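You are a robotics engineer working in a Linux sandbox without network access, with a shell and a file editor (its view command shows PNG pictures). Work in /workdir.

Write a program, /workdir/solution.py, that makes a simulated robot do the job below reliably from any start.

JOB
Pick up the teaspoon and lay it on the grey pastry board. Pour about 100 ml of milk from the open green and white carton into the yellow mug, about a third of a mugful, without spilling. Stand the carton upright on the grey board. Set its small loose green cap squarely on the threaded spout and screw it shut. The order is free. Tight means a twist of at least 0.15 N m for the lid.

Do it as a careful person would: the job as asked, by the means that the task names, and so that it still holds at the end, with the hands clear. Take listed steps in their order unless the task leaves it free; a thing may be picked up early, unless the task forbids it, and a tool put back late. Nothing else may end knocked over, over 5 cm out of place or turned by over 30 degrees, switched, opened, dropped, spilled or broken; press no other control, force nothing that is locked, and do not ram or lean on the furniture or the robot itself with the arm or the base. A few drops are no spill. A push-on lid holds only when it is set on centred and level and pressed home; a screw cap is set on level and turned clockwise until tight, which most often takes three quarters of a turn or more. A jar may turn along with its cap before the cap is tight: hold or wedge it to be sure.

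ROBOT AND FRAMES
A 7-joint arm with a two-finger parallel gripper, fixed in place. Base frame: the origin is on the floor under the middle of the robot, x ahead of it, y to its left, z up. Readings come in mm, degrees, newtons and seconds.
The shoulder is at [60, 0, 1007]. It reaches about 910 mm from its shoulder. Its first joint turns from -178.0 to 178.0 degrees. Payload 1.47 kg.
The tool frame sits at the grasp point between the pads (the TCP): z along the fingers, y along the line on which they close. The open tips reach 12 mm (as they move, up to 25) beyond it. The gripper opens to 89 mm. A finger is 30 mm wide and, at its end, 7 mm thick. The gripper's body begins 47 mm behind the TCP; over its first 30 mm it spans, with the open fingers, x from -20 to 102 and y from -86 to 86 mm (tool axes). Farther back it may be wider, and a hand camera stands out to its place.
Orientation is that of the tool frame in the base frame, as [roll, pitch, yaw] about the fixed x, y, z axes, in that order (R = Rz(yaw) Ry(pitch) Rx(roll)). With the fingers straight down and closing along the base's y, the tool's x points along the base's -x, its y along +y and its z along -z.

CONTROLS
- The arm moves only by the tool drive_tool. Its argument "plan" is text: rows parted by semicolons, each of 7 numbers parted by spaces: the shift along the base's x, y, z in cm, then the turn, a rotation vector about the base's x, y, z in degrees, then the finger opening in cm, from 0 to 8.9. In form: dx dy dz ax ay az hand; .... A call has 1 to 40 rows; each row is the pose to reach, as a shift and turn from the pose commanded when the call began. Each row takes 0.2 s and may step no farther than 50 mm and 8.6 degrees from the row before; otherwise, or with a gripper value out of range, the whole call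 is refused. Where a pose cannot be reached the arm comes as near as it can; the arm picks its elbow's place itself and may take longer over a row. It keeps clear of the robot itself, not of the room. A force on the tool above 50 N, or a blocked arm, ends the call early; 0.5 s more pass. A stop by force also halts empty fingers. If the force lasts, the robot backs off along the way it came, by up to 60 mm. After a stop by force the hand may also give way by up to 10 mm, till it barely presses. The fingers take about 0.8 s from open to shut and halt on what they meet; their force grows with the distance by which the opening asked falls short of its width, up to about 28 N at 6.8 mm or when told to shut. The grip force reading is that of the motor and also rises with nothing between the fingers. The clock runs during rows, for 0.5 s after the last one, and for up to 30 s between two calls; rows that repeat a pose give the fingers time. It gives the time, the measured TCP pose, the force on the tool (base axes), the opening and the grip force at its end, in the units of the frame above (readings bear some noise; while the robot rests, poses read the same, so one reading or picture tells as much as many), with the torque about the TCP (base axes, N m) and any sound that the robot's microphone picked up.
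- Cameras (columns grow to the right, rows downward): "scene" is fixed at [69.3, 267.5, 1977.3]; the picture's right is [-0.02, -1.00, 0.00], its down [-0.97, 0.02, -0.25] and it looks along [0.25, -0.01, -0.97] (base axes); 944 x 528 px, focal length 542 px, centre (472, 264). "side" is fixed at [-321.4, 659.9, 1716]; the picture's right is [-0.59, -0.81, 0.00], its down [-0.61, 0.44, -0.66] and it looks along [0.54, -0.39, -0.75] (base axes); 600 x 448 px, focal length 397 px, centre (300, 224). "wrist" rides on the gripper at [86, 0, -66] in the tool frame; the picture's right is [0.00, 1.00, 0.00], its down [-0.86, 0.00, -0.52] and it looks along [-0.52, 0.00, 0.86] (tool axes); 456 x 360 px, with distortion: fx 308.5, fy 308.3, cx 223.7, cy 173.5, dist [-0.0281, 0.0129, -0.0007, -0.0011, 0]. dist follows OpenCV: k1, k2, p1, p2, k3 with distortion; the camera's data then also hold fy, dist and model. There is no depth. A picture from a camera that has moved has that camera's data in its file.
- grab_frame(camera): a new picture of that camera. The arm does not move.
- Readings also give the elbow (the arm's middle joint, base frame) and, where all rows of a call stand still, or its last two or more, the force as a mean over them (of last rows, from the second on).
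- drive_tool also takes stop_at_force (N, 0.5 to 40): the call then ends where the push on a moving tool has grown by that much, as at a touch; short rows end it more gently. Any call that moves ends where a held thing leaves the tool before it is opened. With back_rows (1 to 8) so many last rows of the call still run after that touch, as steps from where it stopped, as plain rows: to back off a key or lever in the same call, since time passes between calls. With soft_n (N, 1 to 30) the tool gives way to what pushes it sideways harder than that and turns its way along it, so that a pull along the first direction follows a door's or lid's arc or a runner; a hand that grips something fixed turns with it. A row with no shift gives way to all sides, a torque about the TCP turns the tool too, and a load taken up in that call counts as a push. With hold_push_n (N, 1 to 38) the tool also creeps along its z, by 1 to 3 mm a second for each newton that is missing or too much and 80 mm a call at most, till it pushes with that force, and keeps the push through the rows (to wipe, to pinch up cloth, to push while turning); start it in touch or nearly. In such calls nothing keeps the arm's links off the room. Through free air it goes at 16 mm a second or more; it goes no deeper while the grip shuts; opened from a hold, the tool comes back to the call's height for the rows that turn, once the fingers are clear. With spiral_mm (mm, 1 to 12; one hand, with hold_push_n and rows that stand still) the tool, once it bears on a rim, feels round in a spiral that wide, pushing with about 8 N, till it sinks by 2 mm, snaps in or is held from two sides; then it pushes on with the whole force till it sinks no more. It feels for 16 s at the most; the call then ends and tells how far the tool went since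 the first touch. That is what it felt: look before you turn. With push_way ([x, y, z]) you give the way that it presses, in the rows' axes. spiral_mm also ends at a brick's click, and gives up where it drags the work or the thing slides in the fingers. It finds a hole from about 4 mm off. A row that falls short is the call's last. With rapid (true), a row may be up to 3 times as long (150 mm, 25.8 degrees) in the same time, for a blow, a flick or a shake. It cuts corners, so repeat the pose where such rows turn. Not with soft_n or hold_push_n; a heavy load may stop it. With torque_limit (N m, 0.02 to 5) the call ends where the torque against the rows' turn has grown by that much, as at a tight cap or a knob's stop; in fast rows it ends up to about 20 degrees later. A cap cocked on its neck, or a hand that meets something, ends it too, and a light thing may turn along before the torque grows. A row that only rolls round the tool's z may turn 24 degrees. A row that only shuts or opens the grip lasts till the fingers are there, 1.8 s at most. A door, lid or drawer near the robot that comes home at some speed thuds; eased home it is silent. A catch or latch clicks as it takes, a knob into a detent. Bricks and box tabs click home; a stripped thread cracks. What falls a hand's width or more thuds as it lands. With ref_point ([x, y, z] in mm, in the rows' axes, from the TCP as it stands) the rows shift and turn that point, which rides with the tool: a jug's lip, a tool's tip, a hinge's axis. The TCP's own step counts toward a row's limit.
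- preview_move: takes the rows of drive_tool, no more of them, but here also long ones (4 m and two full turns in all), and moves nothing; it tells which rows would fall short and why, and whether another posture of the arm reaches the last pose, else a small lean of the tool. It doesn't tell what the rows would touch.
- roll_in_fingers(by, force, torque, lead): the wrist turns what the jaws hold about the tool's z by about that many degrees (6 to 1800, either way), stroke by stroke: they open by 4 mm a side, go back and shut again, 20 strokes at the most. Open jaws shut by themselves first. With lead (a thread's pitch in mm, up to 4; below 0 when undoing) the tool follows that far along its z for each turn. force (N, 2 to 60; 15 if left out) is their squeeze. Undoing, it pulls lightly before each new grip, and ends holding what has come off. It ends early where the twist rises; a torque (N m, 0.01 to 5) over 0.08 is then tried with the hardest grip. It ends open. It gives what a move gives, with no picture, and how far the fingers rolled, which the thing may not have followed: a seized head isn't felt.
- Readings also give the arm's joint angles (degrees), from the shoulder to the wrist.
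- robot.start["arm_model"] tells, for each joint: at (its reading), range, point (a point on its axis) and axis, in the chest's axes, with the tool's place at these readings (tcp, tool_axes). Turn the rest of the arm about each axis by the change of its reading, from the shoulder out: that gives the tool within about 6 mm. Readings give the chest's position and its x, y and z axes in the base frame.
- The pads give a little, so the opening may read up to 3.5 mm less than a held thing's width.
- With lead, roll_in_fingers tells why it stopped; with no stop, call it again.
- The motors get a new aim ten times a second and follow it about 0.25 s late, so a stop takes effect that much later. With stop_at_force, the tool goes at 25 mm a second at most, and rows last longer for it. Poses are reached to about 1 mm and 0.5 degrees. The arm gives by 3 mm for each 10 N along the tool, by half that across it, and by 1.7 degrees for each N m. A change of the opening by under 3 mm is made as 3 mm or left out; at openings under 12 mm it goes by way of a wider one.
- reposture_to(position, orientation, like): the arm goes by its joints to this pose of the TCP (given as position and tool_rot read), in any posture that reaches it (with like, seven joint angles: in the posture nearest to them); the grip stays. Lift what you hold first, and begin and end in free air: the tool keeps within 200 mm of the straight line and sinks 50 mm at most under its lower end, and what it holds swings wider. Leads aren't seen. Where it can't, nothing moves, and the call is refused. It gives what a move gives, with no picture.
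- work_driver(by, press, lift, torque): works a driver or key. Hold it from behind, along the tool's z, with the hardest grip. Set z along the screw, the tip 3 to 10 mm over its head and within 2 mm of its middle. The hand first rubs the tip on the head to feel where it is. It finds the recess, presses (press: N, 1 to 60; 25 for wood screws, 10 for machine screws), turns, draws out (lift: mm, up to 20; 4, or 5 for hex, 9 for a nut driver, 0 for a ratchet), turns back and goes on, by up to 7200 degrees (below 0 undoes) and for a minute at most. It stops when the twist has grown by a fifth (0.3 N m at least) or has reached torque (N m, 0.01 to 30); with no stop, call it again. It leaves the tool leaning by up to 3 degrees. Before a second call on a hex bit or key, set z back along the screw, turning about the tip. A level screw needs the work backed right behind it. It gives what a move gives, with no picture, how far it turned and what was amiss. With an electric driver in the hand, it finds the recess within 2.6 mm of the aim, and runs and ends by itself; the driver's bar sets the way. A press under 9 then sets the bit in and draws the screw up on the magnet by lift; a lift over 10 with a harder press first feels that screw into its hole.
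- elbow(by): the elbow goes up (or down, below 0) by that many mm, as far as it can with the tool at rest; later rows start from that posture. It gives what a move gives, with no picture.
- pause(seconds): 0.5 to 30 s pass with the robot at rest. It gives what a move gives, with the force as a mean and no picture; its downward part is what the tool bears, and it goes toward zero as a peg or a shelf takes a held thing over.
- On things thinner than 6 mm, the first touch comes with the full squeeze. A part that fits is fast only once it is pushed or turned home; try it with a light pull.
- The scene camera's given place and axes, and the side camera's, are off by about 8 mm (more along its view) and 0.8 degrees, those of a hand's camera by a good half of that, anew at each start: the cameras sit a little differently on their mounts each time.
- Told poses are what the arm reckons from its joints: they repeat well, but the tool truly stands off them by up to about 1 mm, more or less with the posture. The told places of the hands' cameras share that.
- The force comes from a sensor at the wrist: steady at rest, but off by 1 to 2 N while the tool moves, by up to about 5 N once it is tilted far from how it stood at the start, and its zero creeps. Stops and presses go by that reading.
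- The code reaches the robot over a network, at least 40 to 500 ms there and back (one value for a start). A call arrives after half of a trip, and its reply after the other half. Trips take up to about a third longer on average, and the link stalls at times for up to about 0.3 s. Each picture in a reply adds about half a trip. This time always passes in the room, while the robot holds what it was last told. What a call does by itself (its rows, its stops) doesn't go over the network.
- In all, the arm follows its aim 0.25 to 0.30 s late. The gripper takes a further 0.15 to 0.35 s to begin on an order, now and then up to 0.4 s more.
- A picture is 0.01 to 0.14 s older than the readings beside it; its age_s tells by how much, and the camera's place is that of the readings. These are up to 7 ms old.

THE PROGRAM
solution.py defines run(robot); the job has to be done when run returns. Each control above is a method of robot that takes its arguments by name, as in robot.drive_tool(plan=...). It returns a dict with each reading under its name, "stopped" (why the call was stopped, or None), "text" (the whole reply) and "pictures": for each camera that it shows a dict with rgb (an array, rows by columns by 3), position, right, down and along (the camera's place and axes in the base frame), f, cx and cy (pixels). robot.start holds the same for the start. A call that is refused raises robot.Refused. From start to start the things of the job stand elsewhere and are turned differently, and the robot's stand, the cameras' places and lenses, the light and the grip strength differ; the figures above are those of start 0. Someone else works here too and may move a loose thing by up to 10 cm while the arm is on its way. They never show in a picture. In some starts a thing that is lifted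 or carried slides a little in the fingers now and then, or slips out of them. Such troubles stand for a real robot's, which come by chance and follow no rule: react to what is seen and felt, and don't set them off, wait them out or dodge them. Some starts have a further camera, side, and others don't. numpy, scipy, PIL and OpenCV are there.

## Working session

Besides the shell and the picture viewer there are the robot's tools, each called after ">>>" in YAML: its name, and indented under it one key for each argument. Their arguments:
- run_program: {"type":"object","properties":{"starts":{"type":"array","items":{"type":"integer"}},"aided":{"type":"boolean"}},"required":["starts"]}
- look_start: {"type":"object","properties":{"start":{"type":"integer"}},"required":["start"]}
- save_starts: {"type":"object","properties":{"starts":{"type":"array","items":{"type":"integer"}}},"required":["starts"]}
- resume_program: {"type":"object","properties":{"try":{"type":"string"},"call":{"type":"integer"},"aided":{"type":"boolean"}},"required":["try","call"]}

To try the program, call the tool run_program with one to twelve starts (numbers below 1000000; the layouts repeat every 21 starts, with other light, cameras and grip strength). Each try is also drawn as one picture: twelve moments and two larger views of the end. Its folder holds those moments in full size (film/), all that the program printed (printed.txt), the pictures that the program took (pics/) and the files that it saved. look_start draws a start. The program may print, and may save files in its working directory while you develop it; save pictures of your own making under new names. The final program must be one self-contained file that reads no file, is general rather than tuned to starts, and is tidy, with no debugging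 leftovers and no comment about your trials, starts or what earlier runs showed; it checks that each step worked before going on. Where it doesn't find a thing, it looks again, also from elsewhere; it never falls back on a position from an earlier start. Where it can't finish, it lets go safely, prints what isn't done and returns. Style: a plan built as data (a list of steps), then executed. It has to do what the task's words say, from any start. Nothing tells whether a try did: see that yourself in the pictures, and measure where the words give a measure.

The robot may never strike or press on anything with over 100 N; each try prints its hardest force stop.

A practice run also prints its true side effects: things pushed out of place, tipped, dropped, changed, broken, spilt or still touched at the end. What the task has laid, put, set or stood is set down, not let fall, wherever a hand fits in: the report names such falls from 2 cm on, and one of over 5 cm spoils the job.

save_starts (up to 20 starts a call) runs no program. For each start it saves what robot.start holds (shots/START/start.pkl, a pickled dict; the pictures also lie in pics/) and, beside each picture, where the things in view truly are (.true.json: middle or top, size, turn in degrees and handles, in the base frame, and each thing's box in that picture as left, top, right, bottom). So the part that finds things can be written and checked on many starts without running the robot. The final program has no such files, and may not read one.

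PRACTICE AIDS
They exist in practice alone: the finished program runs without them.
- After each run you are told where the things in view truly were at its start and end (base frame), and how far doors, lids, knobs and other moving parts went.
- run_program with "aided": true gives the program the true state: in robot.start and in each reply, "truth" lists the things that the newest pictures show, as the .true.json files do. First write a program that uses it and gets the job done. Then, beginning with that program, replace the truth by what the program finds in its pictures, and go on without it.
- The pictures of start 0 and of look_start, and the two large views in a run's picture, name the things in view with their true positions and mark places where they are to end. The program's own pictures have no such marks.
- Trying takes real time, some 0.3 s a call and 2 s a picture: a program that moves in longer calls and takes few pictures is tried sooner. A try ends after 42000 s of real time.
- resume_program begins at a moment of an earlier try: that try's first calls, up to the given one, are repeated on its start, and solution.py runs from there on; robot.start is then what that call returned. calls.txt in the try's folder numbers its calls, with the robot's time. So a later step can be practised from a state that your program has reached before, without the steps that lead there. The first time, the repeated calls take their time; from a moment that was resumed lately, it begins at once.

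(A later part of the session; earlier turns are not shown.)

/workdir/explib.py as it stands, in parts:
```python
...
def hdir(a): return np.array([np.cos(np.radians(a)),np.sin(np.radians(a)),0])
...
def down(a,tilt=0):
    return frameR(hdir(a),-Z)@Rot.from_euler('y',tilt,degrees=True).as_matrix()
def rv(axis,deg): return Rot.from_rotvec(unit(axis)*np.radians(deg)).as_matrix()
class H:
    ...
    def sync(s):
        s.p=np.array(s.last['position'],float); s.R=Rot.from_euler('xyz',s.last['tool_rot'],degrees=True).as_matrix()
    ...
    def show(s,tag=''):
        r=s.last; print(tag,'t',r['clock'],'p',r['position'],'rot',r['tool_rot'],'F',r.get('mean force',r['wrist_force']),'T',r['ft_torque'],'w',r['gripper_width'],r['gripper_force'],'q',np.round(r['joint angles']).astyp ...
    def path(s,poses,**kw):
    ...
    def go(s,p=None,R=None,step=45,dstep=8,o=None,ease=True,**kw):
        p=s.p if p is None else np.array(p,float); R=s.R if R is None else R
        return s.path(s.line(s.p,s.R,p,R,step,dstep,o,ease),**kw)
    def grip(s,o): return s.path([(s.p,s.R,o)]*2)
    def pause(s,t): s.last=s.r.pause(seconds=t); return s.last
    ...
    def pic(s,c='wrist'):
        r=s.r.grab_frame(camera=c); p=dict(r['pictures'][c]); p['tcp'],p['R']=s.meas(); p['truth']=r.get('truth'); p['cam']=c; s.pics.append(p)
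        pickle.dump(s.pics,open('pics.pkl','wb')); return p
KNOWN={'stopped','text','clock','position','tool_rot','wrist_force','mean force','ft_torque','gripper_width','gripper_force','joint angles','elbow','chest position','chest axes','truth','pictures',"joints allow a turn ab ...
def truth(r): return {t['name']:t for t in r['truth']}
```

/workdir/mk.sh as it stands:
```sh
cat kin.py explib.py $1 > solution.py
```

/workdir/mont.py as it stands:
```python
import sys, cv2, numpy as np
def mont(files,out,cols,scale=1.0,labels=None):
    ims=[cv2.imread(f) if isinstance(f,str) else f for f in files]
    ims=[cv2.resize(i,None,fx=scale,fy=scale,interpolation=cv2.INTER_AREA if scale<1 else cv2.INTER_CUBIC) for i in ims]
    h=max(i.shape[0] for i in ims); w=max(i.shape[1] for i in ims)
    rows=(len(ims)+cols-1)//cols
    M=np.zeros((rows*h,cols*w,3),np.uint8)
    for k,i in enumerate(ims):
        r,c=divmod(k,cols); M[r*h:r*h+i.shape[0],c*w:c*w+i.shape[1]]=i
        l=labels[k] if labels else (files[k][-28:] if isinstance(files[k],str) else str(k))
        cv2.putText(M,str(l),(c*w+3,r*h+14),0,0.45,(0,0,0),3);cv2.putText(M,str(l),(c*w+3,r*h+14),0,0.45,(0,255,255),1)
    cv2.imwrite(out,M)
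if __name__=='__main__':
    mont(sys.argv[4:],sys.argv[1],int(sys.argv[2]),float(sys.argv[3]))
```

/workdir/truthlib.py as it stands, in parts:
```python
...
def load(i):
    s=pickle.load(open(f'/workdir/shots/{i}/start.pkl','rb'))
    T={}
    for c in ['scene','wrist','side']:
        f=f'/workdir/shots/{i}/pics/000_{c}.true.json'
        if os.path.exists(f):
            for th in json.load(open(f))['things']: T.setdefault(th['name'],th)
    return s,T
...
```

>>> resume_program:
  try: "005_start1"
  call: 68
  aided: true

```text
start 1: the program ran to its end; ended at 339 s after 99 calls; force stops 0; side effects: none; picture: runs/006_start1/film.png
truly, at the start (base frame, mm): teaspoon middle [597.0, 174.0, 935.0], turned -45.0 degrees; pastry board middle [240.0, 446.0, 848.0], turned -45.0 degrees; milk carton middle [426.0, 197.0, 961.0], turned -62.0 degrees; mug middle [611.0, 160.0, 887.0], turned -45.0 degrees
truly, at the end (base frame, mm): teaspoon middle [250.0, 534.0, 859.0], turned -45.0 degrees; pastry board middle [240.0, 446.0, 848.0], turned -45.0 degrees; milk carton middle [331.0, 353.0, 968.0], turned -45.0 degrees; mug middle [611.0, 160.0, 887.0], turned -45.0 degrees; lid middle [474.0, 92.0, 850.0], turned -45.0 degrees; slice of bread middle [551.0, 487.0, 856.0]; bread box lid middle [509.0, 530.0, 983.0], turned to -0.0 degrees (shut 0.0, open 92.0); wine cart drawer middle [404.0, 375.0, 754.0], slid to 0.0 (shut 0.0, open 328.0); bread box middle [509.0, 531.0, 902.0], turned -45.0 degrees
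truly, parts that move: bread box lid turns from 0 (shut) to 92 (open) degrees: -0 at the start, -0 to -0 on the way, -0 at the end; wine cart drawer slides from 0 (shut) to 328 (open) mm: 0 at the start, 0 to 0 on the way, 0 at the end
55] [0.02, -0.08, 0.15] {}
79.0 205.0 -4.6 [-4.55, -4.57] [0.02, -0.07, 0.16] {}
80.0 210.0 -4.7 [-4.68, -4.68] [0.0, -0.08, 0.14] {}
81.0 215.1 -4.6 [-4.65, -4.67] [-0.01, -0.08, 0.16] {}
82.0 220.1 -4.5 [-4.61, -4.62] [-0.01, -0.06, 0.14] {}
83.0 225.0 -4.6 [-4.52, -4.52] [0.01, -0.03, 0.15] {}
84.0 230.1 -4.6 [-4.59, -4.61] [-0.03, -0.05, 0.12] {}
85.0 235.0 -4.6 [-4.69, -4.73] [-0.04, -0.06, 0.11] {}
86.0 240.1 -4.6 [-4.68, -4.66] [-0.05, -0.05, 0.11] {}
87.0 245.2 -4.8 [-4.77, -4.77] [-0.05, -0.05, 0.11] {}
88.0 250.3 -4.8 [-4.81, -4.82] [-0.08, -0.05, 0.09] {}
89.0 255.4 -4.8 [-4.88, -4.83] [-0.07, -0.04, 0.14] {}
90.0 260.5 -4.7 [-4.76, -4.74] [-0.06, -0.01, 0.14] {}
91.0 265.5 -4.7 [-4.76, -4.71] [-0.08, -0.02, 0.15] {}
92.0 270.5 -4.5 [-4.47, -4.37] [-0.06, 0.0, 0.16] {}
93.0 275.7 -4.4 [-4.32, -4.26] [-0.09, -0.02, 0.15] {}
94.0 280.8 -4.8 [-4.07, -3.97] [-0.1, 0.0, 0.15] {}
95.0 287.2 -3.7 [-3.61, -3.54] [-0.09, 0.0, 0.16] {}
back t 294.4 p [502.3, 78.9, 934.0] rot [90.4, -18.8, 45.0] F [-1.01, -0.58, -3.49] T [0.03, -0.13, 0.15] w 66.1 22.9 q [61, 14, -19, 141, -90, 85, 83]  {}
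{'name': 'mug', 'centre': [611.0, 160.0, 887.0], 'size': [117.0, 78.0, 84.0], 'yaw': -45.0, 'tilt': 0, 'foot_top_z': [845.0, 929.0], 'handles': [[647.0, 124.0, 893.0]]} {'name': 'milk carton', 'centre': [511.0, 87.0, 938.0], 'size': [69.0, 69.0, 233.0], 'yaw': -45.0, 'tilt': 71, 'foot_top_z': [867.0, 1008.0]}
up t 303.8 p [502.2, 78.6, 1029.4] rot [107.8, -89.7, 27.4] F [-0.85, -0.67, -3.48] T [-0.05, -0.04, 0.11] w 66.1 22.2 q [61, -2, -17, 143, -92, 89, 140]  {}
weigh t 312.1 p [332.1, 354.3, 999.8] rot [107.8, -89.7, 27.3] F [-0.97, -0.67, -3.47] T [-0.04, -0.04, 0.17] w 66.1 22.2 q [84, 30, -1, 102, -62, 116, 139]  {}
touch t 315.0 p [331.3, 353.4, 956.6] rot [102.5, -89.9, 32.6] F [-1.0, -0.8, -1.2] T [-0.06, -0.1, 0.14] w 66.1 22.7 q [84, 35, -1, 102, -60, 114, 143] stopped in row 10: the force on the tool changed by as much as was asked; the commanded pose now lies on the row's line, as far along as the tool got {'stopped in row 10': "the force on the tool changed by as much as was asked; the commanded pose now lies on the row's line, as far along as the tool got"}
tare t 319.9 p [331.3, 353.4, 956.6] rot [100.7, -89.9, 34.4] F [-0.9, -0.66, -0.69] T [-0.05, -0.04, 0.14] w 88.7 0.1 q [84, 35, -1, 102, -60, 114, 143]  {}
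 t 330.2 p [452.0, 233.6, 1200.6] rot [-180.0, 0.0, 104.7] F [0.6, -0.2, 0.0] T [0.05, 0.09, -0.01] w 88.7 0.0 q [34, 2, -4, 76, 0, 102, -74]  {}
```

```bash
cd /workdir; head -9 runs/006_start1/printed.txt | cut -c1-100; ls runs/006_start1/pics; python3 - <<'E'
import glob,cv2
from mont import mont
fs=sorted(glob.glob('runs/006_start1/pics/*side.png'))[-2:]; ims=[cv2.resize(cv2.imread(f)[170:400,240:540],None,fx=2,fy=2) for f in fs]
fs=sorted(glob.glob('runs/006_start1/pics/*scene.png'))[-2:-1]; ims+=[cv2.resize(cv2.imread(f)[230:460,150:450],None,fx=2,fy=2) for f in fs]
ims+=[cv2.resize(cv2.imread(f),None,fx=1.27,fy=1.27) for f in sorted(glob.glob('runs/006_start1/pics/*wrist.png'))[-3:]]
mont(ims,'v/a.png',3,1)
E
```

```text
71.0 164.6 -4.7 [-4.53, -4.55] [0.06, -0.11, 0.15] {}
72.0 169.7 -4.5 [-4.48, -4.49] [0.07, -0.1, 0.16] {}
73.0 174.7 -4.4 [-4.57, -4.55] [0.05, -0.11, 0.15] {}
74.0 179.8 -4.3 [-4.46, -4.48] [0.05, -0.09, 0.13] {}
75.0 184.8 -4.6 [-4.67, -4.65] [0.05, -0.1, 0.14] {}
76.0 189.8 -4.5 [-4.61, -4.59] [0.02, -0.1, 0.15] {}
77.0 194.9 -4.5 [-4.66, -4.67] [0.02, -0.11, 0.13] {}
78.0 199.9 -4.6 [-4.56, -4.55] [0.02, -0.08, 0.15] {}
79.0 205.0 -4.6 [-4.55, -4.57] [0.02, -0.07, 0.16] {}
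093_side.json
093_side.png
177_side.json
177_side.png
178_scene.json
178_scene.png
182_side.json
182_side.png
183_scene.json
183_scene.png
197_scene.json
197_scene.png
200_wrist.json
200_wrist.png
202_wrist.json
202_wrist.png
204_wrist.json
204_wrist.png
```

View /workdir/v/a.png

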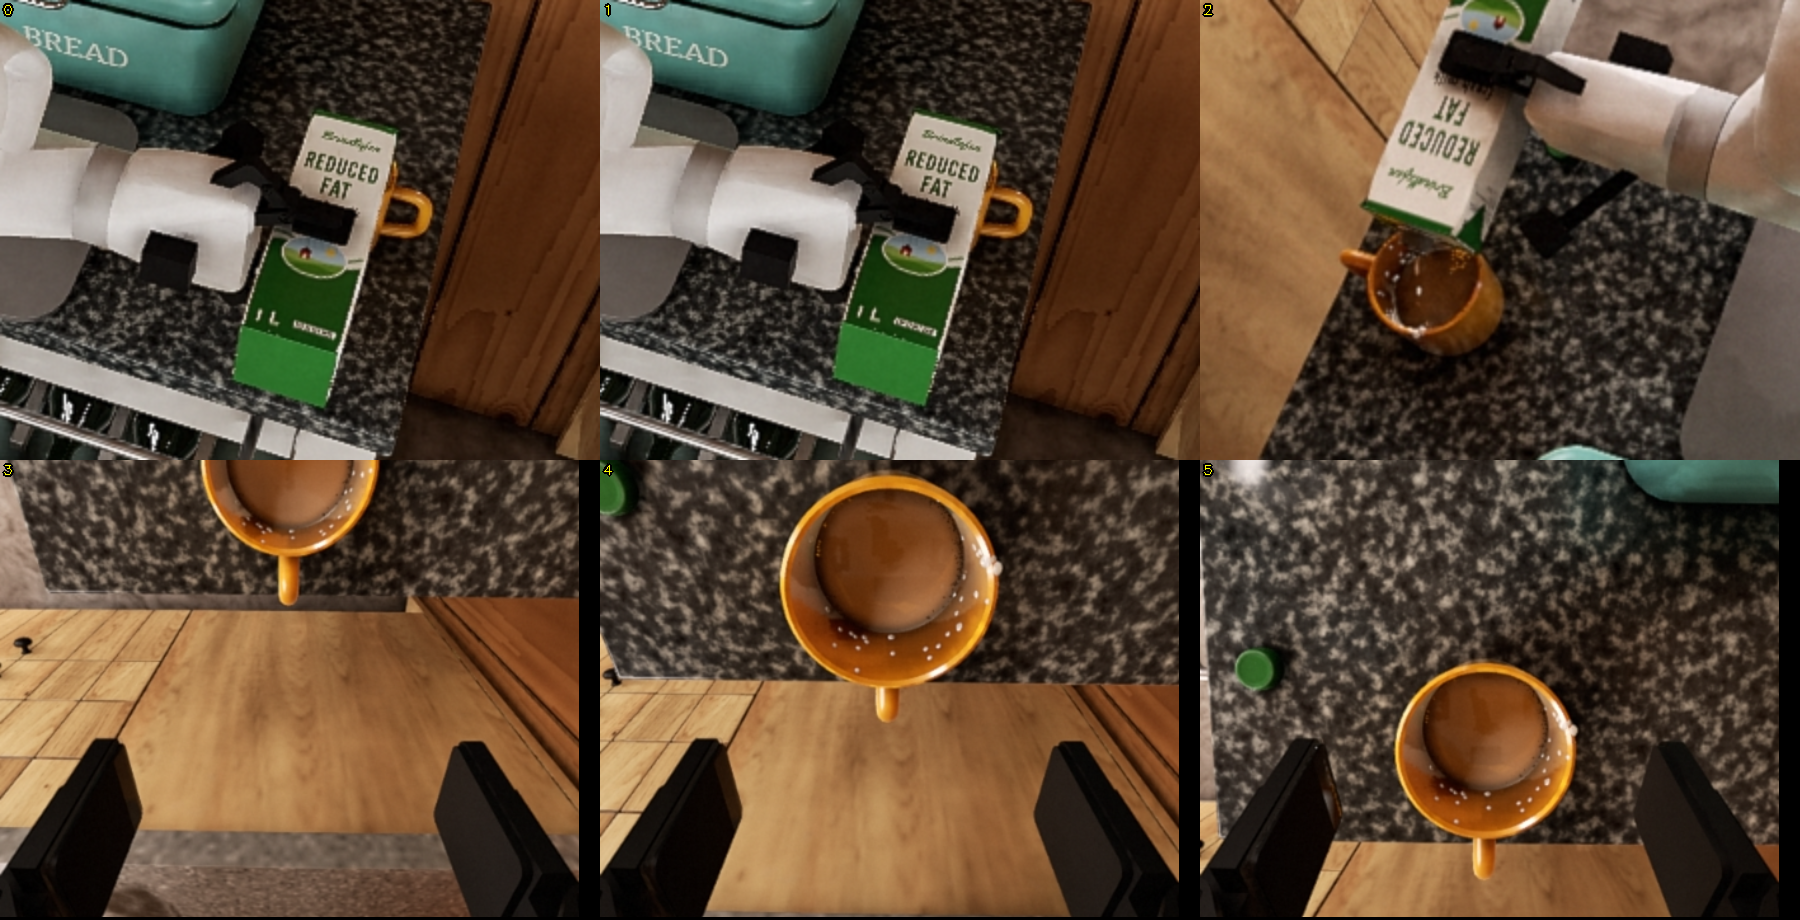

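```bash
cd /workdir; ls runs/006_start1/film; python3 - <<'E'
import glob,cv2
from mont import mont
ims=[cv2.resize(cv2.imread(f)[310:420,210:320],None,fx=5,fy=5,interpolation=cv2.INTER_CUBIC) for f in sorted(glob.glob('runs/006_start1/pics/*scene.png'))[-3:]]
mont(ims,'v/a.png',3,1)
E
```

```text
00_80s.png
01_92s.png
02_110s.png
03_126s.png
04_144s.png
05_173s.png
06_193s.png
07_228s.png
08_255s.png
09_282s.png
10_320s.png
11_339s.png
```

View /workdir/v/a.png

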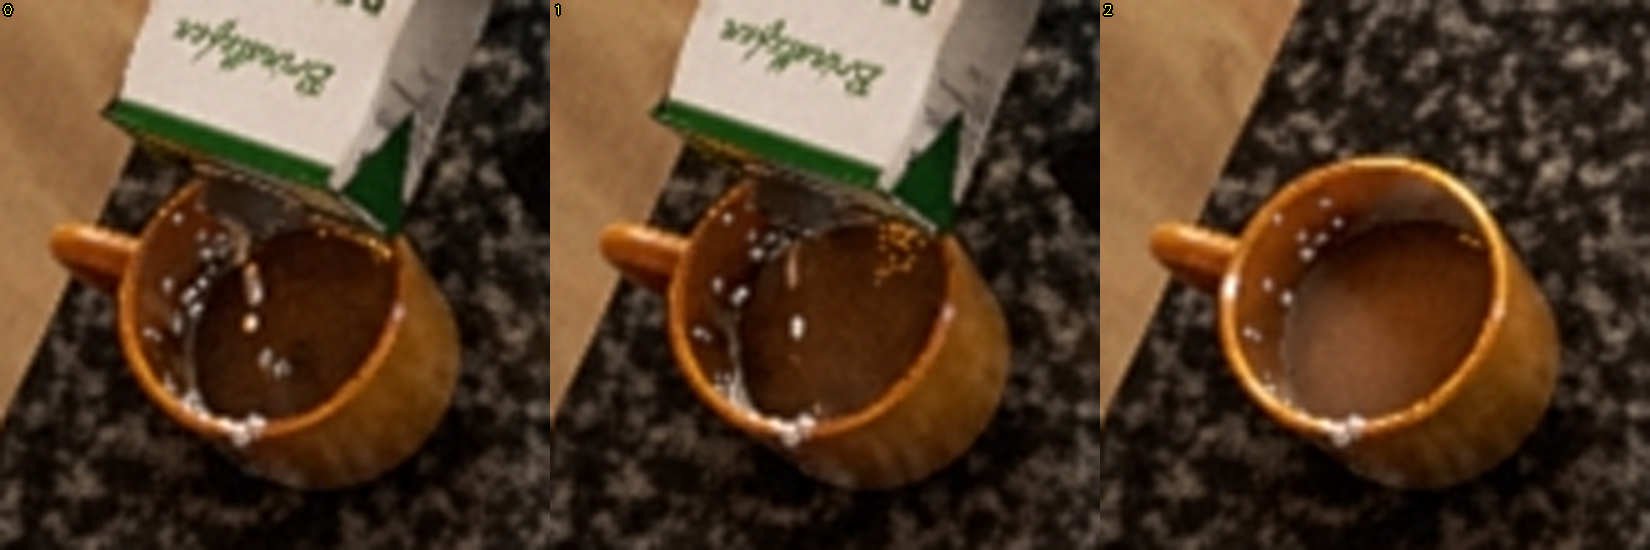

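View /workdir/runs/006_start1/film.png

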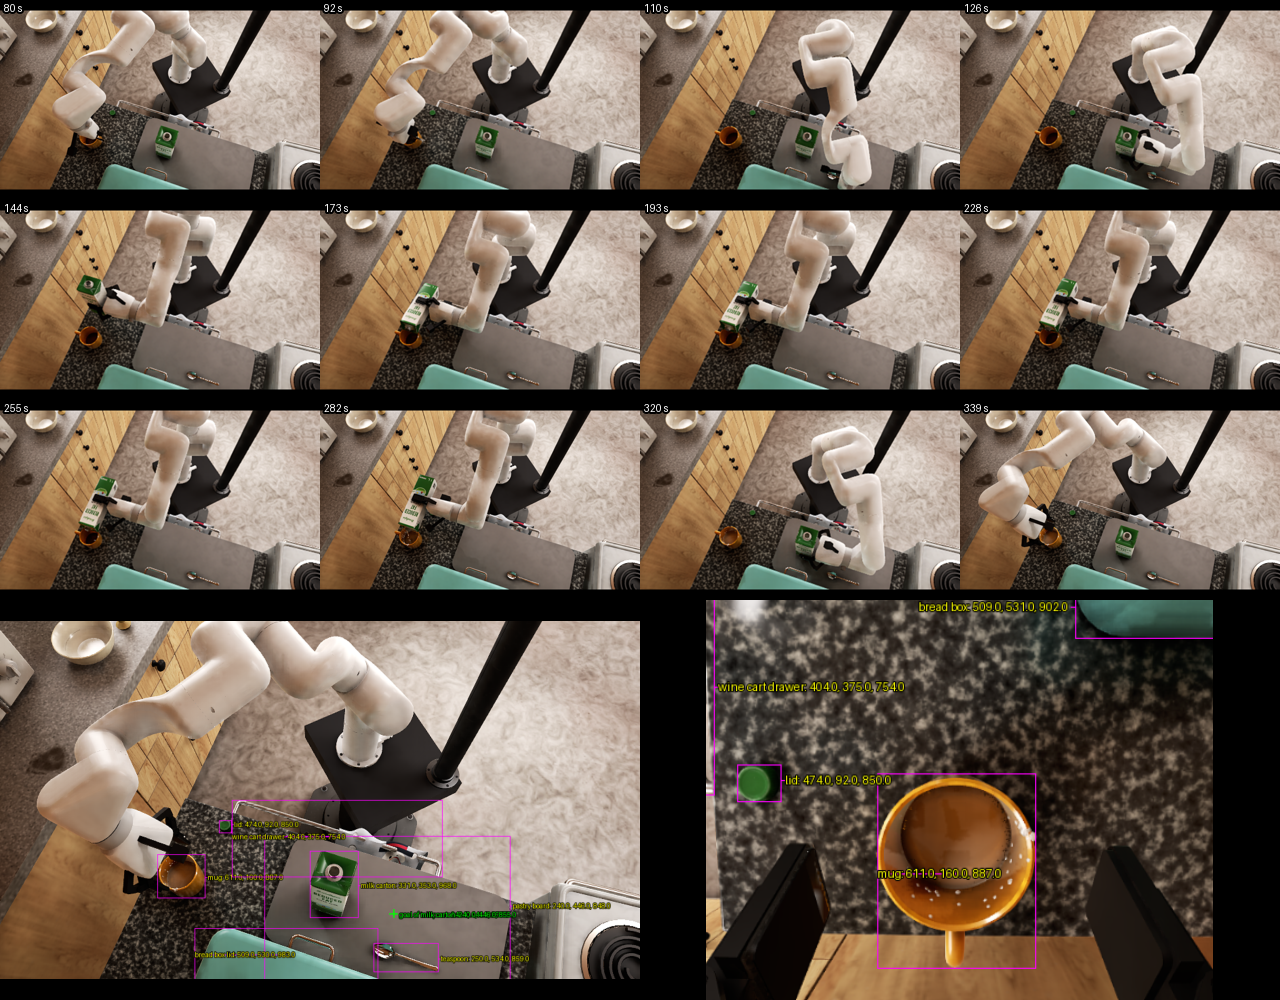

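```bash
cd /workdir; tail -1 runs/006_start1/calls.txt; cat > e4.py <<'E'
def run(robot):
    h=H(robot); h.open=8.9
    ua=-45; u=hdir(ua); v=hdir(ua+90); o=np.array([240,446,0.])
    W=lambda a,b,z:o+a*u+b*v+z*Z
    h.last=robot.pause(seconds=1); h.sync()
    c=np.array([474,92,0.])
    h.go(h.p+50*Z); h.go(c+1000*Z,down(ua+90),o=4.5); h.pic(); h.go(c+920*Z); h.pic()
    h.go(c+871*Z,step=10,stop_at_force=3); h.show('down'); h.grip(0); h.show('grip'); h.pic()
    h.go(c+950*Z); print(truth(h.last).get('lid')); h.pic()
    h.go(c+1160*Z); k=np.array([331,353,0.])
    h.go(k+1160*Z); h.pic(); h.go(k+1120*Z); h.pic(); h.pause(1); h.show('above'); print(truth(h.last).get('lid'),truth(h.last).get('milk carton'))
    h.go(k+1090*Z,step=2,ease=False,stop_at_force=3); h.show('touch'); h.pic();print(truth(h.last).get('lid'))
    h.pause(1); h.show()
E
sh mk.sh e4.py
```

```text
167 338.3 s grab_frame
```

>>> resume_program:
  try: "006_start1"
  call: 167
  aided: true

```text
start 1: the program ran to its end; ended at 374 s after 20 calls; force stops 0; side effects: milk/cap is still touched; picture: runs/007_start1/film.png
truly, at the start (base frame, mm): teaspoon middle [597.0, 174.0, 935.0], turned -45.0 degrees; pastry board middle [240.0, 446.0, 848.0], turned -45.0 degrees; milk carton middle [426.0, 197.0, 961.0], turned -62.0 degrees; mug middle [611.0, 160.0, 887.0], turned -45.0 degrees
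truly, at the end (base frame, mm): teaspoon middle [250.0, 534.0, 859.0], turned -45.0 degrees; pastry board middle [240.0, 446.0, 848.0], turned -45.0 degrees; milk carton middle [330.0, 353.0, 969.0], turned -45.0 degrees; mug middle [611.0, 160.0, 887.0], turned -45.0 degrees; lid middle [330.0, 353.0, 1086.0], turned -45.0 degrees; bread box lid middle [509.0, 530.0, 983.0], turned to -0.0 degrees (shut 0.0, open 92.0); bread box middle [509.0, 531.0, 902.0], turned -45.0 degrees; slice of bread middle [551.0, 487.0, 856.0]; wine cart drawer middle [404.0, 375.0, 754.0], slid to 0.0 (shut 0.0, open 328.0); slice of bread middle [452.0, 586.0, 856.0]; oil bottle middle [326.0, 685.0, 989.0], turned -53.0 degrees
truly, parts that move: wine cart drawer slides from 0 (shut) to 328 (open) mm: 0 at the start, 0 to 0 on the way, 0 at the end; bread box lid turns from 0 (shut) to 92 (open) degrees: -0 at the start, -0 to -0 on the way, -0 at the end
down t 352.8 p [473.9, 92.3, 871.2] rot [-179.7, 0.1, 45.1] F [0.4, -0.2, -0.1] T [0.04, 0.05, 0.0] w 44.7 0.0 q [15, -1, -3, 135, 0, 46, -33]  {}
grip t 354.7 p [473.7, 92.3, 871.0] rot [-179.7, 0.1, 45.1] F [0.48, -0.21, -0.09] T [0.06, 0.06, 0.0] w 27.3 22.6 q [15, -1, -3, 135, 0, 46, -33]  {}
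{'name': 'lid', 'centre': [473.0, 92.0, 930.0], 'size': [27.0, 27.0, 11.0], 'yaw': -45.0, 'tilt': 0, 'foot_top_z': [924.0, 935.0]}
above t 368.1 p [330.6, 352.5, 1119.8] rot [-179.7, 0.1, 45.1] F [0.64, -0.45, 0.06] T [0.09, 0.1, -0.01] w 27.3 22.8 q [29, -6, 21, 98, 2, 88, 5]  {}
{'name': 'lid', 'centre': [330.0, 353.0, 1099.0], 'size': [27.0, 27.0, 11.0], 'yaw': -45.0, 'tilt': 0, 'foot_top_z': [1094.0, 1105.0]} {'name': 'milk carton', 'centre': [331.0, 353.0, 968.0], 'size': [69.0, 69.0, 233.0], 'yaw': -45.0, 'tilt': 0, 'foot_top_z': [852.0, 1085.0]}
touch t 370.9 p [330.7, 352.6, 1106.4] rot [-179.7, 0.1, 45.1] F [0.4, -0.7, 0.2] T [0.06, 0.08, -0.01] w 27.3 22.7 q [29, -6, 21, 101, 3, 86, 5] stopped in row 9: the force on the tool changed by as much as was asked; the commanded pose now lies on the row's line, as far along as the tool got {'stopped in row 9': "the force on the tool changed by as much as was asked; the commanded pose now lies on the row's line, as far along as the tool got"}
{'name': 'lid', 'centre': [330.0, 353.0, 1086.0], 'size': [27.0, 27.0, 11.0], 'yaw': -45.0, 'tilt': 0, 'foot_top_z': [1080.0, 1092.0]}
 t 373.4 p [330.8, 352.7, 1106.4] rot [-179.7, 0.1, 45.1] F [0.47, -0.66, 0.04] T [0.07, 0.09, -0.01] w 27.3 23.2 q [29, -6, 21, 101, 3, 86, 5]  {}
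```

```bash
cd /workdir; tail -1 runs/007_start1/calls.txt; cat > e5.py <<'E'
def run(robot):
    h=H(robot); h.open=0
    h.last=robot.pause(seconds=1); h.sync()
    def st():
        T=truth(h.last); print('   ',[(T[k]['centre'],T[k]['yaw'],T[k]['tilt'],T[k]['foot_top_z']) for k in ('lid','milk carton') if k in T])
    def sh(t):
        r=h.last; print(t,r['clock'],r['position'],r['tool_rot'],r['wrist_force'],r['ft_torque'],r['gripper_width'],r['joint angles'][6],r['stopped'],{k:v for k,v in r.items() if k not in KNOWN and 'stopped' not in k})
    h.path([(h.p,h.R,0)]*5,hold_push_n=8); sh('press'); st()
    for stroke in range(4):
        for k in range(5):
            h.go(R=rv(-Z,30)@h.R,dstep=6,ease=False,hold_push_n=8,torque_limit=0.25); sh('turn'); st()
            if h.last['stopped']: break
        if h.last['stopped']: break
        h.grip(3.8); sh('open'); h.go(R=rv(Z,150)@h.R); h.grip(0); sh('regrip'); st()
    h.grip(4); h.go(h.p+40*Z); h.pic(); st()
E
sh mk.sh e5.py
```

```text
187 373.4 s pause
```

>>> resume_program:
  try: "007_start1"
  call: 187
  aided: true

```text
start 1: the program ran to its end; ended at 470 s after 37 calls; force stops 0; side effects: none; picture: runs/008_start1/film.png
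truly, at the start (base frame, mm): teaspoon middle [597.0, 174.0, 935.0], turned -45.0 degrees; pastry board middle [240.0, 446.0, 848.0], turned -45.0 degrees; milk carton middle [426.0, 197.0, 961.0], turned -62.0 degrees; mug middle [611.0, 160.0, 887.0], turned -45.0 degrees
truly, at the end (base frame, mm): teaspoon middle [250.0, 534.0, 859.0], turned -45.0 degrees; pastry board middle [240.0, 446.0, 848.0], turned -45.0 degrees; milk carton middle [289.0, 382.0, 968.0], turned 166.0 degrees; mug middle [611.0, 160.0, 887.0], turned -45.0 degrees; lid middle [289.0, 382.0, 1083.0], turned -85.0 degrees; bread box lid middle [509.0, 530.0, 983.0], turned to -0.0 degrees (shut 0.0, open 92.0); bread box middle [509.0, 531.0, 902.0], turned -45.0 degrees; oil bottle middle [326.0, 685.0, 989.0], turned -53.0 degrees; slice of bread middle [452.0, 586.0, 856.0]; wine cart drawer middle [404.0, 375.0, 754.0], slid to 0.0 (shut 0.0, open 328.0)
truly, parts that move: bread box lid turns from 0 (shut) to 92 (open) degrees: -0 at the start, -0 to -0 on the way, -0 at the end; wine cart drawer slides from 0 (shut) to 328 (open) mm: 0 at the start, 0 to 0 on the way, 0 at the end
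.9] [-0.4, -0.8, 7.3] [-0.04, 0.2, 0.04] 27.3 94.7 None {}
    [([327.0, 357.0, 1082.0], -56.0, 0, [1076.0, 1087.0]), ([327.0, 357.0, 967.0], -169.0, 0, [851.0, 1084.0])]
turn 428.1 [330.5, 353.3, 1095.8] [-179.8, 0.0, -74.8] [0.7, -0.3, 7.4] [-0.02, 0.16, 0.08] 26.7 124.3 None {}
    [([329.0, 358.0, 1082.0], -86.0, 0, [1076.0, 1087.0]), ([329.0, 358.0, 967.0], 162.0, 0, [851.0, 1084.0])]
turn 430.0 [330.2, 353.6, 1095.7] [-179.9, 0.2, -104.9] [-0.1, 0.5, 6.1] [-0.02, 0.14, 0.01] 26.7 154.1 None {}
    [([331.0, 359.0, 1082.0], -116.0, 0, [1076.0, 1087.0]), ([331.0, 359.0, 967.0], 133.0, 0, [851.0, 1084.0])]
open 432.6 [330.1, 353.8, 1096.4] [180.0, 0.2, -105.0] [0.9, -0.2, 2.7] [0.07, 0.08, -0.01] 38.0 154.2 None {}
regrip 441.9 [329.7, 354.7, 1097.2] [-179.4, -0.2, 45.3] [0.4, 1.0, 10.2] [0.21, 0.29, -0.04] 27.5 4.7 None {}
    [([322.0, 347.0, 1083.0], -45.0, 6, [1075.0, 1090.0]), ([317.0, 358.0, 968.0], -157.0, 6, [849.0, 1088.0])]
turn 443.9 [331.3, 353.2, 1097.6] [179.9, 0.0, 15.2] [1.8, -0.4, 8.1] [-0.18, 0.04, 0.02] 27.5 34.8 None {}
    [([320.0, 350.0, 1083.0], -75.0, 4, [1076.0, 1090.0]), ([323.0, 357.0, 968.0], 173.0, 4, [849.0, 1087.0])]
turn 445.9 [330.9, 352.7, 1097.0] [179.7, -0.2, -14.6] [1.4, -1.1, 7.1] [-0.37, 0.18, 0.04] 27.3 64.6 None {}
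    [([320.0, 355.0, 1083.0], -105.0, 3, [1077.0, 1089.0]), ([325.0, 353.0, 968.0], 144.0, 3, [850.0, 1087.0])]
turn 447.9 [330.1, 352.7, 1096.3] [179.8, 0.1, -44.6] [-0.2, -1.1, 5.7] [-0.12, 0.31, 0.02] 27.3 94.1 None {}
    [([322.0, 361.0, 1082.0], -134.0, 2, [1076.0, 1089.0]), ([324.0, 357.0, 968.0], 116.0, 2, [850.0, 1085.0])]
turn 450.1 [329.3, 353.8, 1095.9] [179.7, 0.3, -74.8] [-2.0, -1.1, 8.0] [0.19, 0.36, 0.05] 27.3 124.1 None {}
    [([326.0, 365.0, 1082.0], -164.0, 1, [1076.0, 1088.0]), ([324.0, 364.0, 967.0], 87.0, 1, [850.0, 1085.0])]
turn 452.1 [330.0, 354.3, 1095.9] [-179.5, 0.9, -105.1] [0.7, 1.6, 8.8] [0.28, -0.01, 0.01] 27.3 154.0 None {}
    [([333.0, 365.0, 1082.0], 166.0, 1, [1076.0, 1088.0]), ([334.0, 367.0, 967.0], 57.0, 1, [850.0, 1085.0])]
open 454.7 [329.9, 354.8, 1096.3] [-179.7, 0.9, -105.2] [1.2, -0.2, 2.9] [0.11, 0.13, -0.01] 38.0 154.1 None {}
regrip 464.5 [331.3, 353.0, 1096.4] [179.9, -0.2, 45.0] [1.2, 0.0, 9.4] [0.01, 0.15, -0.01] 0.0 5.1 None {}
    [([308.0, 334.0, 1083.0], -86.0, 13, [1073.0, 1092.0]), ([299.0, 358.0, 971.0], 166.0, 13, [846.0, 1095.0])]
    [([289.0, 382.0, 1083.0], -85.0, 0, [1078.0, 1089.0]), ([289.0, 382.0, 968.0], 166.0, 0, [852.0, 1085.0])]
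```

```bash
cd /workdir; cat runs/008_start1/printed.txt | cut -c1-260 | head -24
```

```text
press 377.4 [330.9, 353.3, 1106.5] [-179.8, -0.1, 45.1] [-0.2, -1.7, 7.9] [-0.02, 0.18, -0.01] 27.3 5.2 None {}
    [([331.0, 353.0, 1086.0], -45.0, 0, [1081.0, 1092.0]), ([331.0, 353.0, 969.0], -45.0, 0, [852.0, 1085.0])]
turn 379.5 [330.7, 353.2, 1106.1] [-179.8, -0.3, 14.9] [-0.4, -1.0, 7.6] [-0.01, 0.15, 0.01] 27.3 35.3 None {}
    [([331.0, 353.0, 1086.0], -75.0, 0, [1080.0, 1091.0]), ([330.0, 353.0, 969.0], -45.0, 0, [852.0, 1085.0])]
turn 381.6 [330.4, 353.7, 1105.8] [-179.7, -0.2, -15.0] [0.7, 0.4, 7.3] [-0.01, -0.01, 0.01] 27.3 65.2 None {}
    [([330.0, 354.0, 1085.0], -105.0, 0, [1080.0, 1091.0]), ([330.0, 354.0, 968.0], -47.0, 0, [852.0, 1085.0])]
turn 383.5 [330.3, 354.0, 1105.5] [-179.6, -0.2, -45.0] [0.3, 0.7, 7.5] [0.01, 0.1, 0.01] 27.3 95.1 None {}
    [([331.0, 354.0, 1085.0], -135.0, 0, [1079.0, 1091.0]), ([331.0, 354.0, 969.0], -48.0, 0, [852.0, 1085.0])]
turn 385.5 [331.0, 354.0, 1105.3] [-179.5, 0.1, -74.8] [0.6, 0.3, 7.8] [-0.02, 0.22, 0.01] 27.3 124.6 None {}
    [([331.0, 354.0, 1085.0], -165.0, 0, [1079.0, 1090.0]), ([331.0, 354.0, 969.0], -49.0, 0, [852.0, 1085.0])]
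turn 387.7 [331.1, 354.0, 1104.9] [-179.5, 0.3, -104.9] [0.6, 0.1, 7.4] [-0.03, 0.2, 0.0] 27.3 154.5 None {}
    [([331.0, 354.0, 1084.0], 165.0, 0, [1079.0, 1090.0]), ([331.0, 354.0, 968.0], -49.0, 0, [852.0, 1085.0])]
open 389.9 [331.2, 354.0, 1104.9] [-179.6, 0.3, -105.0] [0.4, -0.3, -0.2] [0.05, 0.05, -0.01] 38.3 154.6 None {}
regrip 398.9 [330.4, 353.3, 1099.4] [-179.8, -0.1, 45.0] [0.8, -0.8, -0.1] [0.09, 0.07, -0.01] 26.7 5.2 None {}
    [([331.0, 354.0, 1084.0], 165.0, 0, [1079.0, 1090.0]), ([331.0, 354.0, 969.0], -49.0, 0, [852.0, 1085.0])]
turn 401.0 [330.5, 354.2, 1099.1] [-179.8, -0.3, 15.1] [0.4, -0.5, 7.5] [0.04, 0.1, 0.01] 26.7 35.2 None {}
    [([332.0, 355.0, 1084.0], 135.0, 0, [1079.0, 1090.0]), ([332.0, 355.0, 968.0], -52.0, 0, [852.0, 1085.0])]
turn 403.1 [330.6, 354.3, 1098.8] [-179.6, -0.2, -15.1] [0.7, 1.2, 7.0] [0.04, 0.07, 0.02] 26.7 65.1 None {}
    [([332.0, 354.0, 1084.0], 105.0, 0, [1078.0, 1089.0]), ([332.0, 354.0, 969.0], -53.0, 0, [852.0, 1085.0])]
turn 405.1 [331.1, 353.5, 1098.1] [-179.7, -0.1, -45.1] [1.2, 0.0, 10.5] [0.12, -0.08, 0.0] 26.7 94.9 None {}
    [([332.0, 353.0, 1083.0], 75.0, 0, [1078.0, 1089.0]), ([332.0, 353.0, 968.0], -70.0, 0, [852.0, 1085.0])]
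turn 407.0 [330.3, 353.5, 1097.3] [-179.7, 0.0, -75.1] [0.4, -0.1, 9.2] [0.03, 0.03, 0.01] 26.7 124.7 None {}
    [([331.0, 352.0, 1083.0], 45.0, 0, [1077.0, 1088.0]), ([331.0, 352.0, 968.0], -84.0, 0, [851.0, 1084.0])]
turn 409.0 [330.0, 353.6, 1096.8] [-179.7, 0.1, -105.0] [0.4, -0.1, 6.8] [0.03, 0.12, 0.02] 26.7 154.5 None {}
```

```bash
cd /workdir; cat > e5.py <<'E'
def run(robot):
    h=H(robot); h.open=0
    h.last=robot.pause(seconds=1); h.sync()
    def sh(t):
        r=h.last; T=truth(r); a,b=T['lid'],T['milk carton']
        print(t,r['position'],r['wrist_force'],r['ft_torque'],r['gripper_width'],round(r['joint angles'][6]),(r['stopped'] or '')[:150],'| cap',a['centre'],'box',b['centre'][:2],b['yaw'],b['tilt'],'rel',(b['yaw']-a['yaw'])%360,{k:v for k,v in r.items() if k not in KNOWN and 'stopped' not in k} or '')
    h.path([(h.p,h.R,0)]*5,hold_push_n=8); sh('press')
    h.go(R=rv(-Z,150)@h.R,dstep=8,ease=False,hold_push_n=8,torque_limit=0.1); sh('turn')
    p=h.p.copy()
    h.path([(p+2*Z,h.R,0),(p+4*Z,h.R,0)]); sh('ease'); h.sync()
    h.grip(3.8); sh('open'); h.sync(); h.go(p+3*Z,R=rv(Z,160)@h.R); sh('back'); h.sync(); h.go(p); h.grip(0); sh('regrip')
    h.path([(h.p,h.R,0)]*8,hold_push_n=28); sh('press')
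    for k in range(12):
        h.go(R=rv(-Z,15)@h.R,dstep=3,ease=False,hold_push_n=28,torque_limit=0.2); sh('turn')
        if h.last['stopped']: break
    h.pause(1); sh('rest')
    p=h.p.copy()
    h.path([(p+3*Z,h.R,0),(p+6*Z,h.R,0)]); sh('ease'); h.sync()
    h.grip(4); sh('open'); h.go(h.p+40*Z); h.pic(); sh('end')
E
sh mk.sh e5.py
```

```text
(no output)
```

>>> resume_program:
  try: "007_start1"
  call: 187
  aided: true

```text
start 1: the program ran to its end; ended at 432 s after 26 calls; force stops 0; side effects: none; picture: runs/009_start1/film.png
truly, at the start (base frame, mm): teaspoon middle [597.0, 174.0, 935.0], turned -45.0 degrees; pastry board middle [240.0, 446.0, 848.0], turned -45.0 degrees; milk carton middle [426.0, 197.0, 961.0], turned -62.0 degrees; mug middle [611.0, 160.0, 887.0], turned -45.0 degrees
truly, at the end (base frame, mm): teaspoon middle [250.0, 534.0, 859.0], turned -45.0 degrees; pastry board middle [240.0, 446.0, 848.0], turned -45.0 degrees; milk carton middle [334.0, 356.0, 968.0], turned -94.0 degrees; mug middle [611.0, 160.0, 887.0], turned -45.0 degrees; lid middle [334.0, 356.0, 1083.0], turned -4.0 degrees; bread box lid middle [509.0, 530.0, 983.0], turned to -0.0 degrees (shut 0.0, open 92.0); bread box middle [509.0, 531.0, 902.0], turned -45.0 degrees; oil bottle middle [326.0, 685.0, 989.0], turned -53.0 degrees; slice of bread middle [551.0, 487.0, 856.0]; slice of bread middle [452.0, 586.0, 856.0]; wine cart drawer middle [404.0, 375.0, 754.0], slid to 0.0 (shut 0.0, open 328.0)
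truly, parts that move: bread box lid turns from 0 (shut) to 92 (open) degrees: -0 at the start, -0 to -0 on the way, -0 at the end; wine cart drawer slides from 0 (shut) to 328 (open) mm: 0 at the start, 0 to 0 on the way, 0 at the end
3, 354.3, 1104.6] [-1.2, -3.5, 28.2] [0.0, 0.16, 0.0] 27.3 -5  | cap [333.0, 355.0, 1084.0] box [332.0, 355.0] -49.0 0 rel 146.0 
turn [332.3, 354.5, 1104.4] [-2.2, -2.1, 28.2] [0.04, 0.02, 0.02] 27.3 10  | cap [333.0, 355.0, 1084.0] box [332.0, 355.0] -49.0 0 rel 161.0 
turn [331.9, 354.4, 1104.1] [-1.5, -2.1, 26.1] [0.04, 0.07, 0.02] 27.3 25  | cap [333.0, 355.0, 1084.0] box [332.0, 355.0] -50.0 0 rel 175.0 
turn [332.0, 354.6, 1103.9] [-2.6, -2.1, 28.5] [-0.11, 0.14, 0.03] 27.3 40  | cap [333.0, 355.0, 1084.0] box [332.0, 355.0] -50.0 0 rel 190.0 
turn [332.0, 355.0, 1103.6] [-1.9, -2.3, 28.5] [-0.01, 0.1, 0.02] 27.3 55  | cap [333.0, 355.0, 1084.0] box [332.0, 355.0] -50.0 0 rel 205.0 
turn [331.9, 354.9, 1103.0] [-2.6, -2.6, 28.9] [-0.1, 0.18, 0.02] 27.3 70  | cap [332.0, 355.0, 1084.0] box [332.0, 355.0] -50.0 0 rel 220.0 
turn [331.3, 354.5, 1103.0] [-2.3, -2.6, 26.8] [-0.11, 0.16, 0.02] 27.3 85  | cap [332.0, 355.0, 1083.0] box [332.0, 355.0] -50.0 0 rel 235.0 
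turn [331.7, 354.9, 1102.8] [-3.2, -1.3, 29.0] [-0.01, 0.16, 0.09] 27.3 100  | cap [332.0, 355.0, 1083.0] box [332.0, 355.0] -50.0 0 rel 250.0 
turn [332.0, 356.1, 1102.4] [-1.9, 0.4, 28.1] [0.08, 0.12, 0.2] 27.3 114  | cap [332.0, 356.0, 1083.0] box [332.0, 356.0] -53.0 0 rel 261.0 
turn [333.7, 355.1, 1102.2] [1.4, -1.4, 28.0] [0.01, 0.1, 0.25] 27.3 129  | cap [334.0, 355.0, 1083.0] box [334.0, 355.0] -66.0 0 rel 263.0 
turn [333.5, 355.0, 1101.5] [0.6, -1.2, 28.0] [-0.01, 0.13, 0.29] 27.3 144  | cap [334.0, 355.0, 1083.0] box [334.0, 355.0] -72.0 0 rel 271.0 
turn [332.9, 354.2, 1094.6] [-0.3, -1.6, 18.8] [0.08, 0.16, 0.14] 27.3 159  | cap [333.0, 354.0, 1081.0] box [333.0, 355.0] -82.0 0 rel 270.0 
turn [332.9, 355.7, 1094.5] [0.9, -0.3, 1.7] [0.01, 0.17, 0.0] 26.7 172 stopped in row 5: the torque grew by the amount asked; the commanded pose is now the measured one | cap [333.0, 356.0, 1081.0] box [333.0, 356.0] -94.0 0 rel 270.0 
rest [333.2, 355.9, 1095.2] [0.6, -0.9, 5.3] [0.06, 0.14, 0.01] 26.7 172  | cap [333.0, 356.0, 1081.0] box [333.0, 356.0] -94.0 0 rel 270.0 
ease [332.5, 356.2, 1097.5] [0.7, -0.6, -0.1] [0.01, 0.05, -0.02] 27.3 172  | cap [333.0, 357.0, 1083.0] box [333.0, 356.0] -94.0 0 rel 270.0 
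open [332.7, 355.9, 1098.8] [0.6, -0.4, -0.1] [0.07, 0.08, -0.01] 40.3 172  | cap [334.0, 356.0, 1083.0] box [334.0, 356.0] -94.0 0 rel 270.0 
end [332.8, 355.3, 1138.8] [0.4, -0.2, -0.2] [0.03, 0.05, 0.0] 40.3 173  | cap [334.0, 356.0, 1083.0] box [334.0, 356.0] -94.0 0 rel 270.0
```

```bash
cd /workdir; cat runs/009_start1/printed.txt | cut -c1-260 | head -8
```

```text
press [330.9, 353.3, 1106.5] [-0.2, -1.7, 7.9] [-0.02, 0.18, -0.01] 27.3 5  | cap [331.0, 353.0, 1086.0] box [331.0, 353.0] -45.0 0 rel 0.0 
turn [331.2, 353.6, 1104.9] [1.0, 0.7, 7.5] [0.06, 0.15, 0.01] 27.3 155  | cap [331.0, 354.0, 1084.0] box [331.0, 354.0] -49.0 0 rel 146.0 
ease [330.8, 353.1, 1105.0] [1.1, 0.9, 2.3] [0.16, 0.0, -0.01] 27.3 155  | cap [331.0, 353.0, 1084.0] box [331.0, 354.0] -49.0 0 rel 146.0 
open [330.8, 353.2, 1103.9] [0.6, -0.3, 0.1] [0.06, 0.09, -0.01] 38.3 155  | cap [332.0, 354.0, 1084.0] box [332.0, 354.0] -49.0 0 rel 146.0 
back [330.5, 353.9, 1107.9] [0.5, -0.3, -0.2] [0.06, 0.07, -0.01] 38.3 -4  | cap [332.0, 354.0, 1084.0] box [332.0, 354.0] -49.0 0 rel 146.0 
regrip [331.7, 353.4, 1104.5] [0.4, -0.1, 0.0] [0.05, 0.1, -0.01] 27.3 -4  | cap [332.0, 354.0, 1084.0] box [332.0, 354.0] -49.0 0 rel 146.0 
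press [332.3, 354.3, 1104.6] [-1.2, -3.5, 28.2] [0.0, 0.16, 0.0] 27.3 -5  | cap [333.0, 355.0, 1084.0] box [332.0, 355.0] -49.0 0 rel 146.0 
turn [332.3, 354.5, 1104.4] [-2.2, -2.1, 28.2] [0.04, 0.02, 0.02] 27.3 10  | cap [333.0, 355.0, 1084.0] box [332.0, 355.0] -49.0 0 rel 161.0 
```

```bash
cd /workdir; cat > cal0.py <<'E'
import numpy as np, cv2, pickle, time
from scipy.spatial.transform import Rotation as Rot
from scipy.optimize import least_squares
np.set_printoptions(precision=2,suppress=True,linewidth=170)
class View:
    def __init__(s,pic,fix=np.zeros(6)):
        s.pic=pic; s.rgb=pic['rgb']
        A=np.c_[pic['right'],pic['down'],pic['along']]; U,_,Vt=np.linalg.svd(A); A=U@Vt
        s.R=A@Rot.from_rotvec(np.radians(fix[3:])).as_matrix(); s.p=np.array(pic['position'])+A@fix[:3]
        s.K=np.array([[pic['f'],0,pic['cx']],[0,pic.get('fy',pic['f']),pic['cy']],[0,0,1.]]); s.d=np.array(pic.get('dist',np.zeros(5)),float)
    def project(s,P):
        C=(np.asarray(P,float)-s.p)@s.R; z=np.maximum(C[...,2],1e-3); x=np.clip(C[...,0]/z,-2,2); y=np.clip(C[...,1]/z,-2,2)
        k1,k2,p1,p2,k3=s.d; r=x*x+y*y; g=1+r*(k1+r*(k2+r*k3))
        return np.stack([s.K[0,0]*(x*g+2*p1*x*y+p2*(r+2*x*x))+s.K[0,2], s.K[1,1]*(y*g+p1*(r+2*y*y)+2*p2*x*y)+s.K[1,2]],-1)
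    def rays(s,px):
        n=cv2.undistortPoints(np.asarray(px,float).reshape(-1,1,2),s.K,s.d).reshape(-1,2)
        return np.c_[n,np.ones(len(n))]@s.R.T
    def at(s,px,z):
        d=s.rays(px); return s.p+d*((z-s.p[2])/d[:,2])[:,None]
    def flat(s,img,centre,half,z,res=1.):
        g=np.arange(-half,half+res/2,res); X,Y=np.meshgrid(centre[0]+g,centre[1]+g)
        px=s.project(np.dstack([X,Y,np.full_like(X,z)])).astype('f4'); h,w=img.shape[:2]
        ok=(px[...,0]>1)&(px[...,0]<w-2)&(px[...,1]>1)&(px[...,1]<h-2)
        return cv2.remap(img,px[...,0],px[...,1],cv2.INTER_LINEAR),ok
def matches(views,centre,z,half=260,n=16,reach=22):
    flats=[]
    for v in views:
        g=cv2.cvtColor(v.rgb,cv2.COLOR_RGB2GRAY).astype('f4'); f,ok=v.flat(np.log(g+12),centre,half,z)
        f=cv2.GaussianBlur(f,(0,0),1.0)-cv2.GaussianBlur(f,(0,0),6); flats.append((f*ok,cv2.erode(ok.astype('u1'),np.ones((2*n+1,2*n+1)))))
    out=[]
    for i,(a,oa) in enumerate(flats):
        for j,(b,ob) in enumerate(flats[:i]):
            for y in range(n+reach,2*half-n-reach,24):
                for x in range(n+reach,2*half-n-reach,24):
                    if not(oa[y,x] and ob[y,x]): continue
                    t=a[y-n:y+n+1,x-n:x+n+1]
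                    if t.std()<0.05: continue
                    c=cv2.matchTemplate(b[y-n-reach:y+n+reach+1,x-n-reach:x+n+reach+1],t,cv2.TM_CCOEFF_NORMED)
                    _,top,_,(u,w)=cv2.minMaxLoc(c)
                    if top<0.7 or not(0<u<2*reach and 0<w<2*reach): continue
                    rest=c.copy(); rest[max(0,w-4):w+5,max(0,u-4):u+5]=0
                    if rest.max()>0.7*top: continue
                    du=0.5*(c[w,u-1]-c[w,u+1])/(c[w,u-1]-2*top+c[w,u+1]); dw=0.5*(c[w-1,u]-c[w+1,u])/(c[w-1,u]-2*top+c[w+1,u])
                    P=np.array([centre[0]+x-half,centre[1]+y-half,z]); Q=P+[u+du-reach,w+dw-reach,0]
                    out.append((i,j,*views[i].project(P),*views[j].project(Q)))
    return np.array(out)
def calibrate(pics,centre,z0,fixz=False):
    x=np.r_[np.zeros(6),z0]
    for it in range(2):
        m=matches([View(p,x[:6]) for p in pics],centre,x[6],reach=22 if it==0 else 8)
        I,J=m[:,0].astype(int),m[:,1].astype(int)
        def res(x):
            A=np.zeros((len(m),3)); B=A.copy()
            for k,p in enumerate(pics):
                v=View(p,x[:6])
                if (I==k).any(): A[I==k]=v.at(m[I==k,2:4],x[6])
                if (J==k).any(): B[J==k]=v.at(m[J==k,4:6],x[6])
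            return np.r_[(A-B)[:,:2].ravel(),x[:3]/4,x[3:6]/0.5,(x[6]-z0)*(30 if fixz else 0.05)]
        for sc in (5,0.7): r=least_squares(res,x,loss='soft_l1' if sc==5 else 'cauchy',f_scale=sc); x=r.x
        e=np.abs(r.fun[:-7]); print(len(m),x,np.median(e),np.percentile(e,90))
    return x
if __name__=='__main__':
    P=pickle.load(open('runs/004_start1/pics.pkl','rb'))+[p for p in pickle.load(open('runs/006_start1/pics.pkl','rb')) if p['cam']=='wrist']+pickle.load(open('runs/007_start1/pics.pkl','rb'))[:2]
    t=time.time(); x=calibrate(P,[540,200],845); print(time.time()-t)
    x=calibrate(P,[540,200],845,True); np.save('fix1.npy',x)
    calibrate(P[:5],[540,200],845,True)
    calibrate(P[8:12],[540,200],845,True)
E
python3 cal0.py
```

```text
1926 [ -0.27   6.33  -1.67   0.03  -0.48  -0.4  845.58] 0.17809851231649532 0.5619251595666015
1980 [ -0.24   6.3   -1.62   0.03  -0.48  -0.41 845.53] 0.170121147640792 0.5401233759848282
4.339797496795654
1926 [ -0.27   6.32  -1.65   0.03  -0.48  -0.4  845.56] 0.17753545213498967 0.5658469640681204
1980 [ -0.24   6.29  -1.6    0.03  -0.48  -0.41 845.5 ] 0.17121671874390643 0.5400608834136789
127 [  0.43   5.59   0.5    0.04  -0.69  -0.03 845.  ] 0.09167562355776226 0.40342901567256617
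126 [  0.7    5.33   1.01   0.03  -0.74   0.01 845.  ] 0.08255814318056309 0.5181114552178457
140 [  0.21   6.53  -1.19   0.13  -0.63  -0.15 845.  ] 0.12388219699943193 0.39667474019720994
145 [  0.26   6.46  -1.32   0.11  -0.64  -0.15 845.  ] 0.09493628090947936 0.4314737574908695
```

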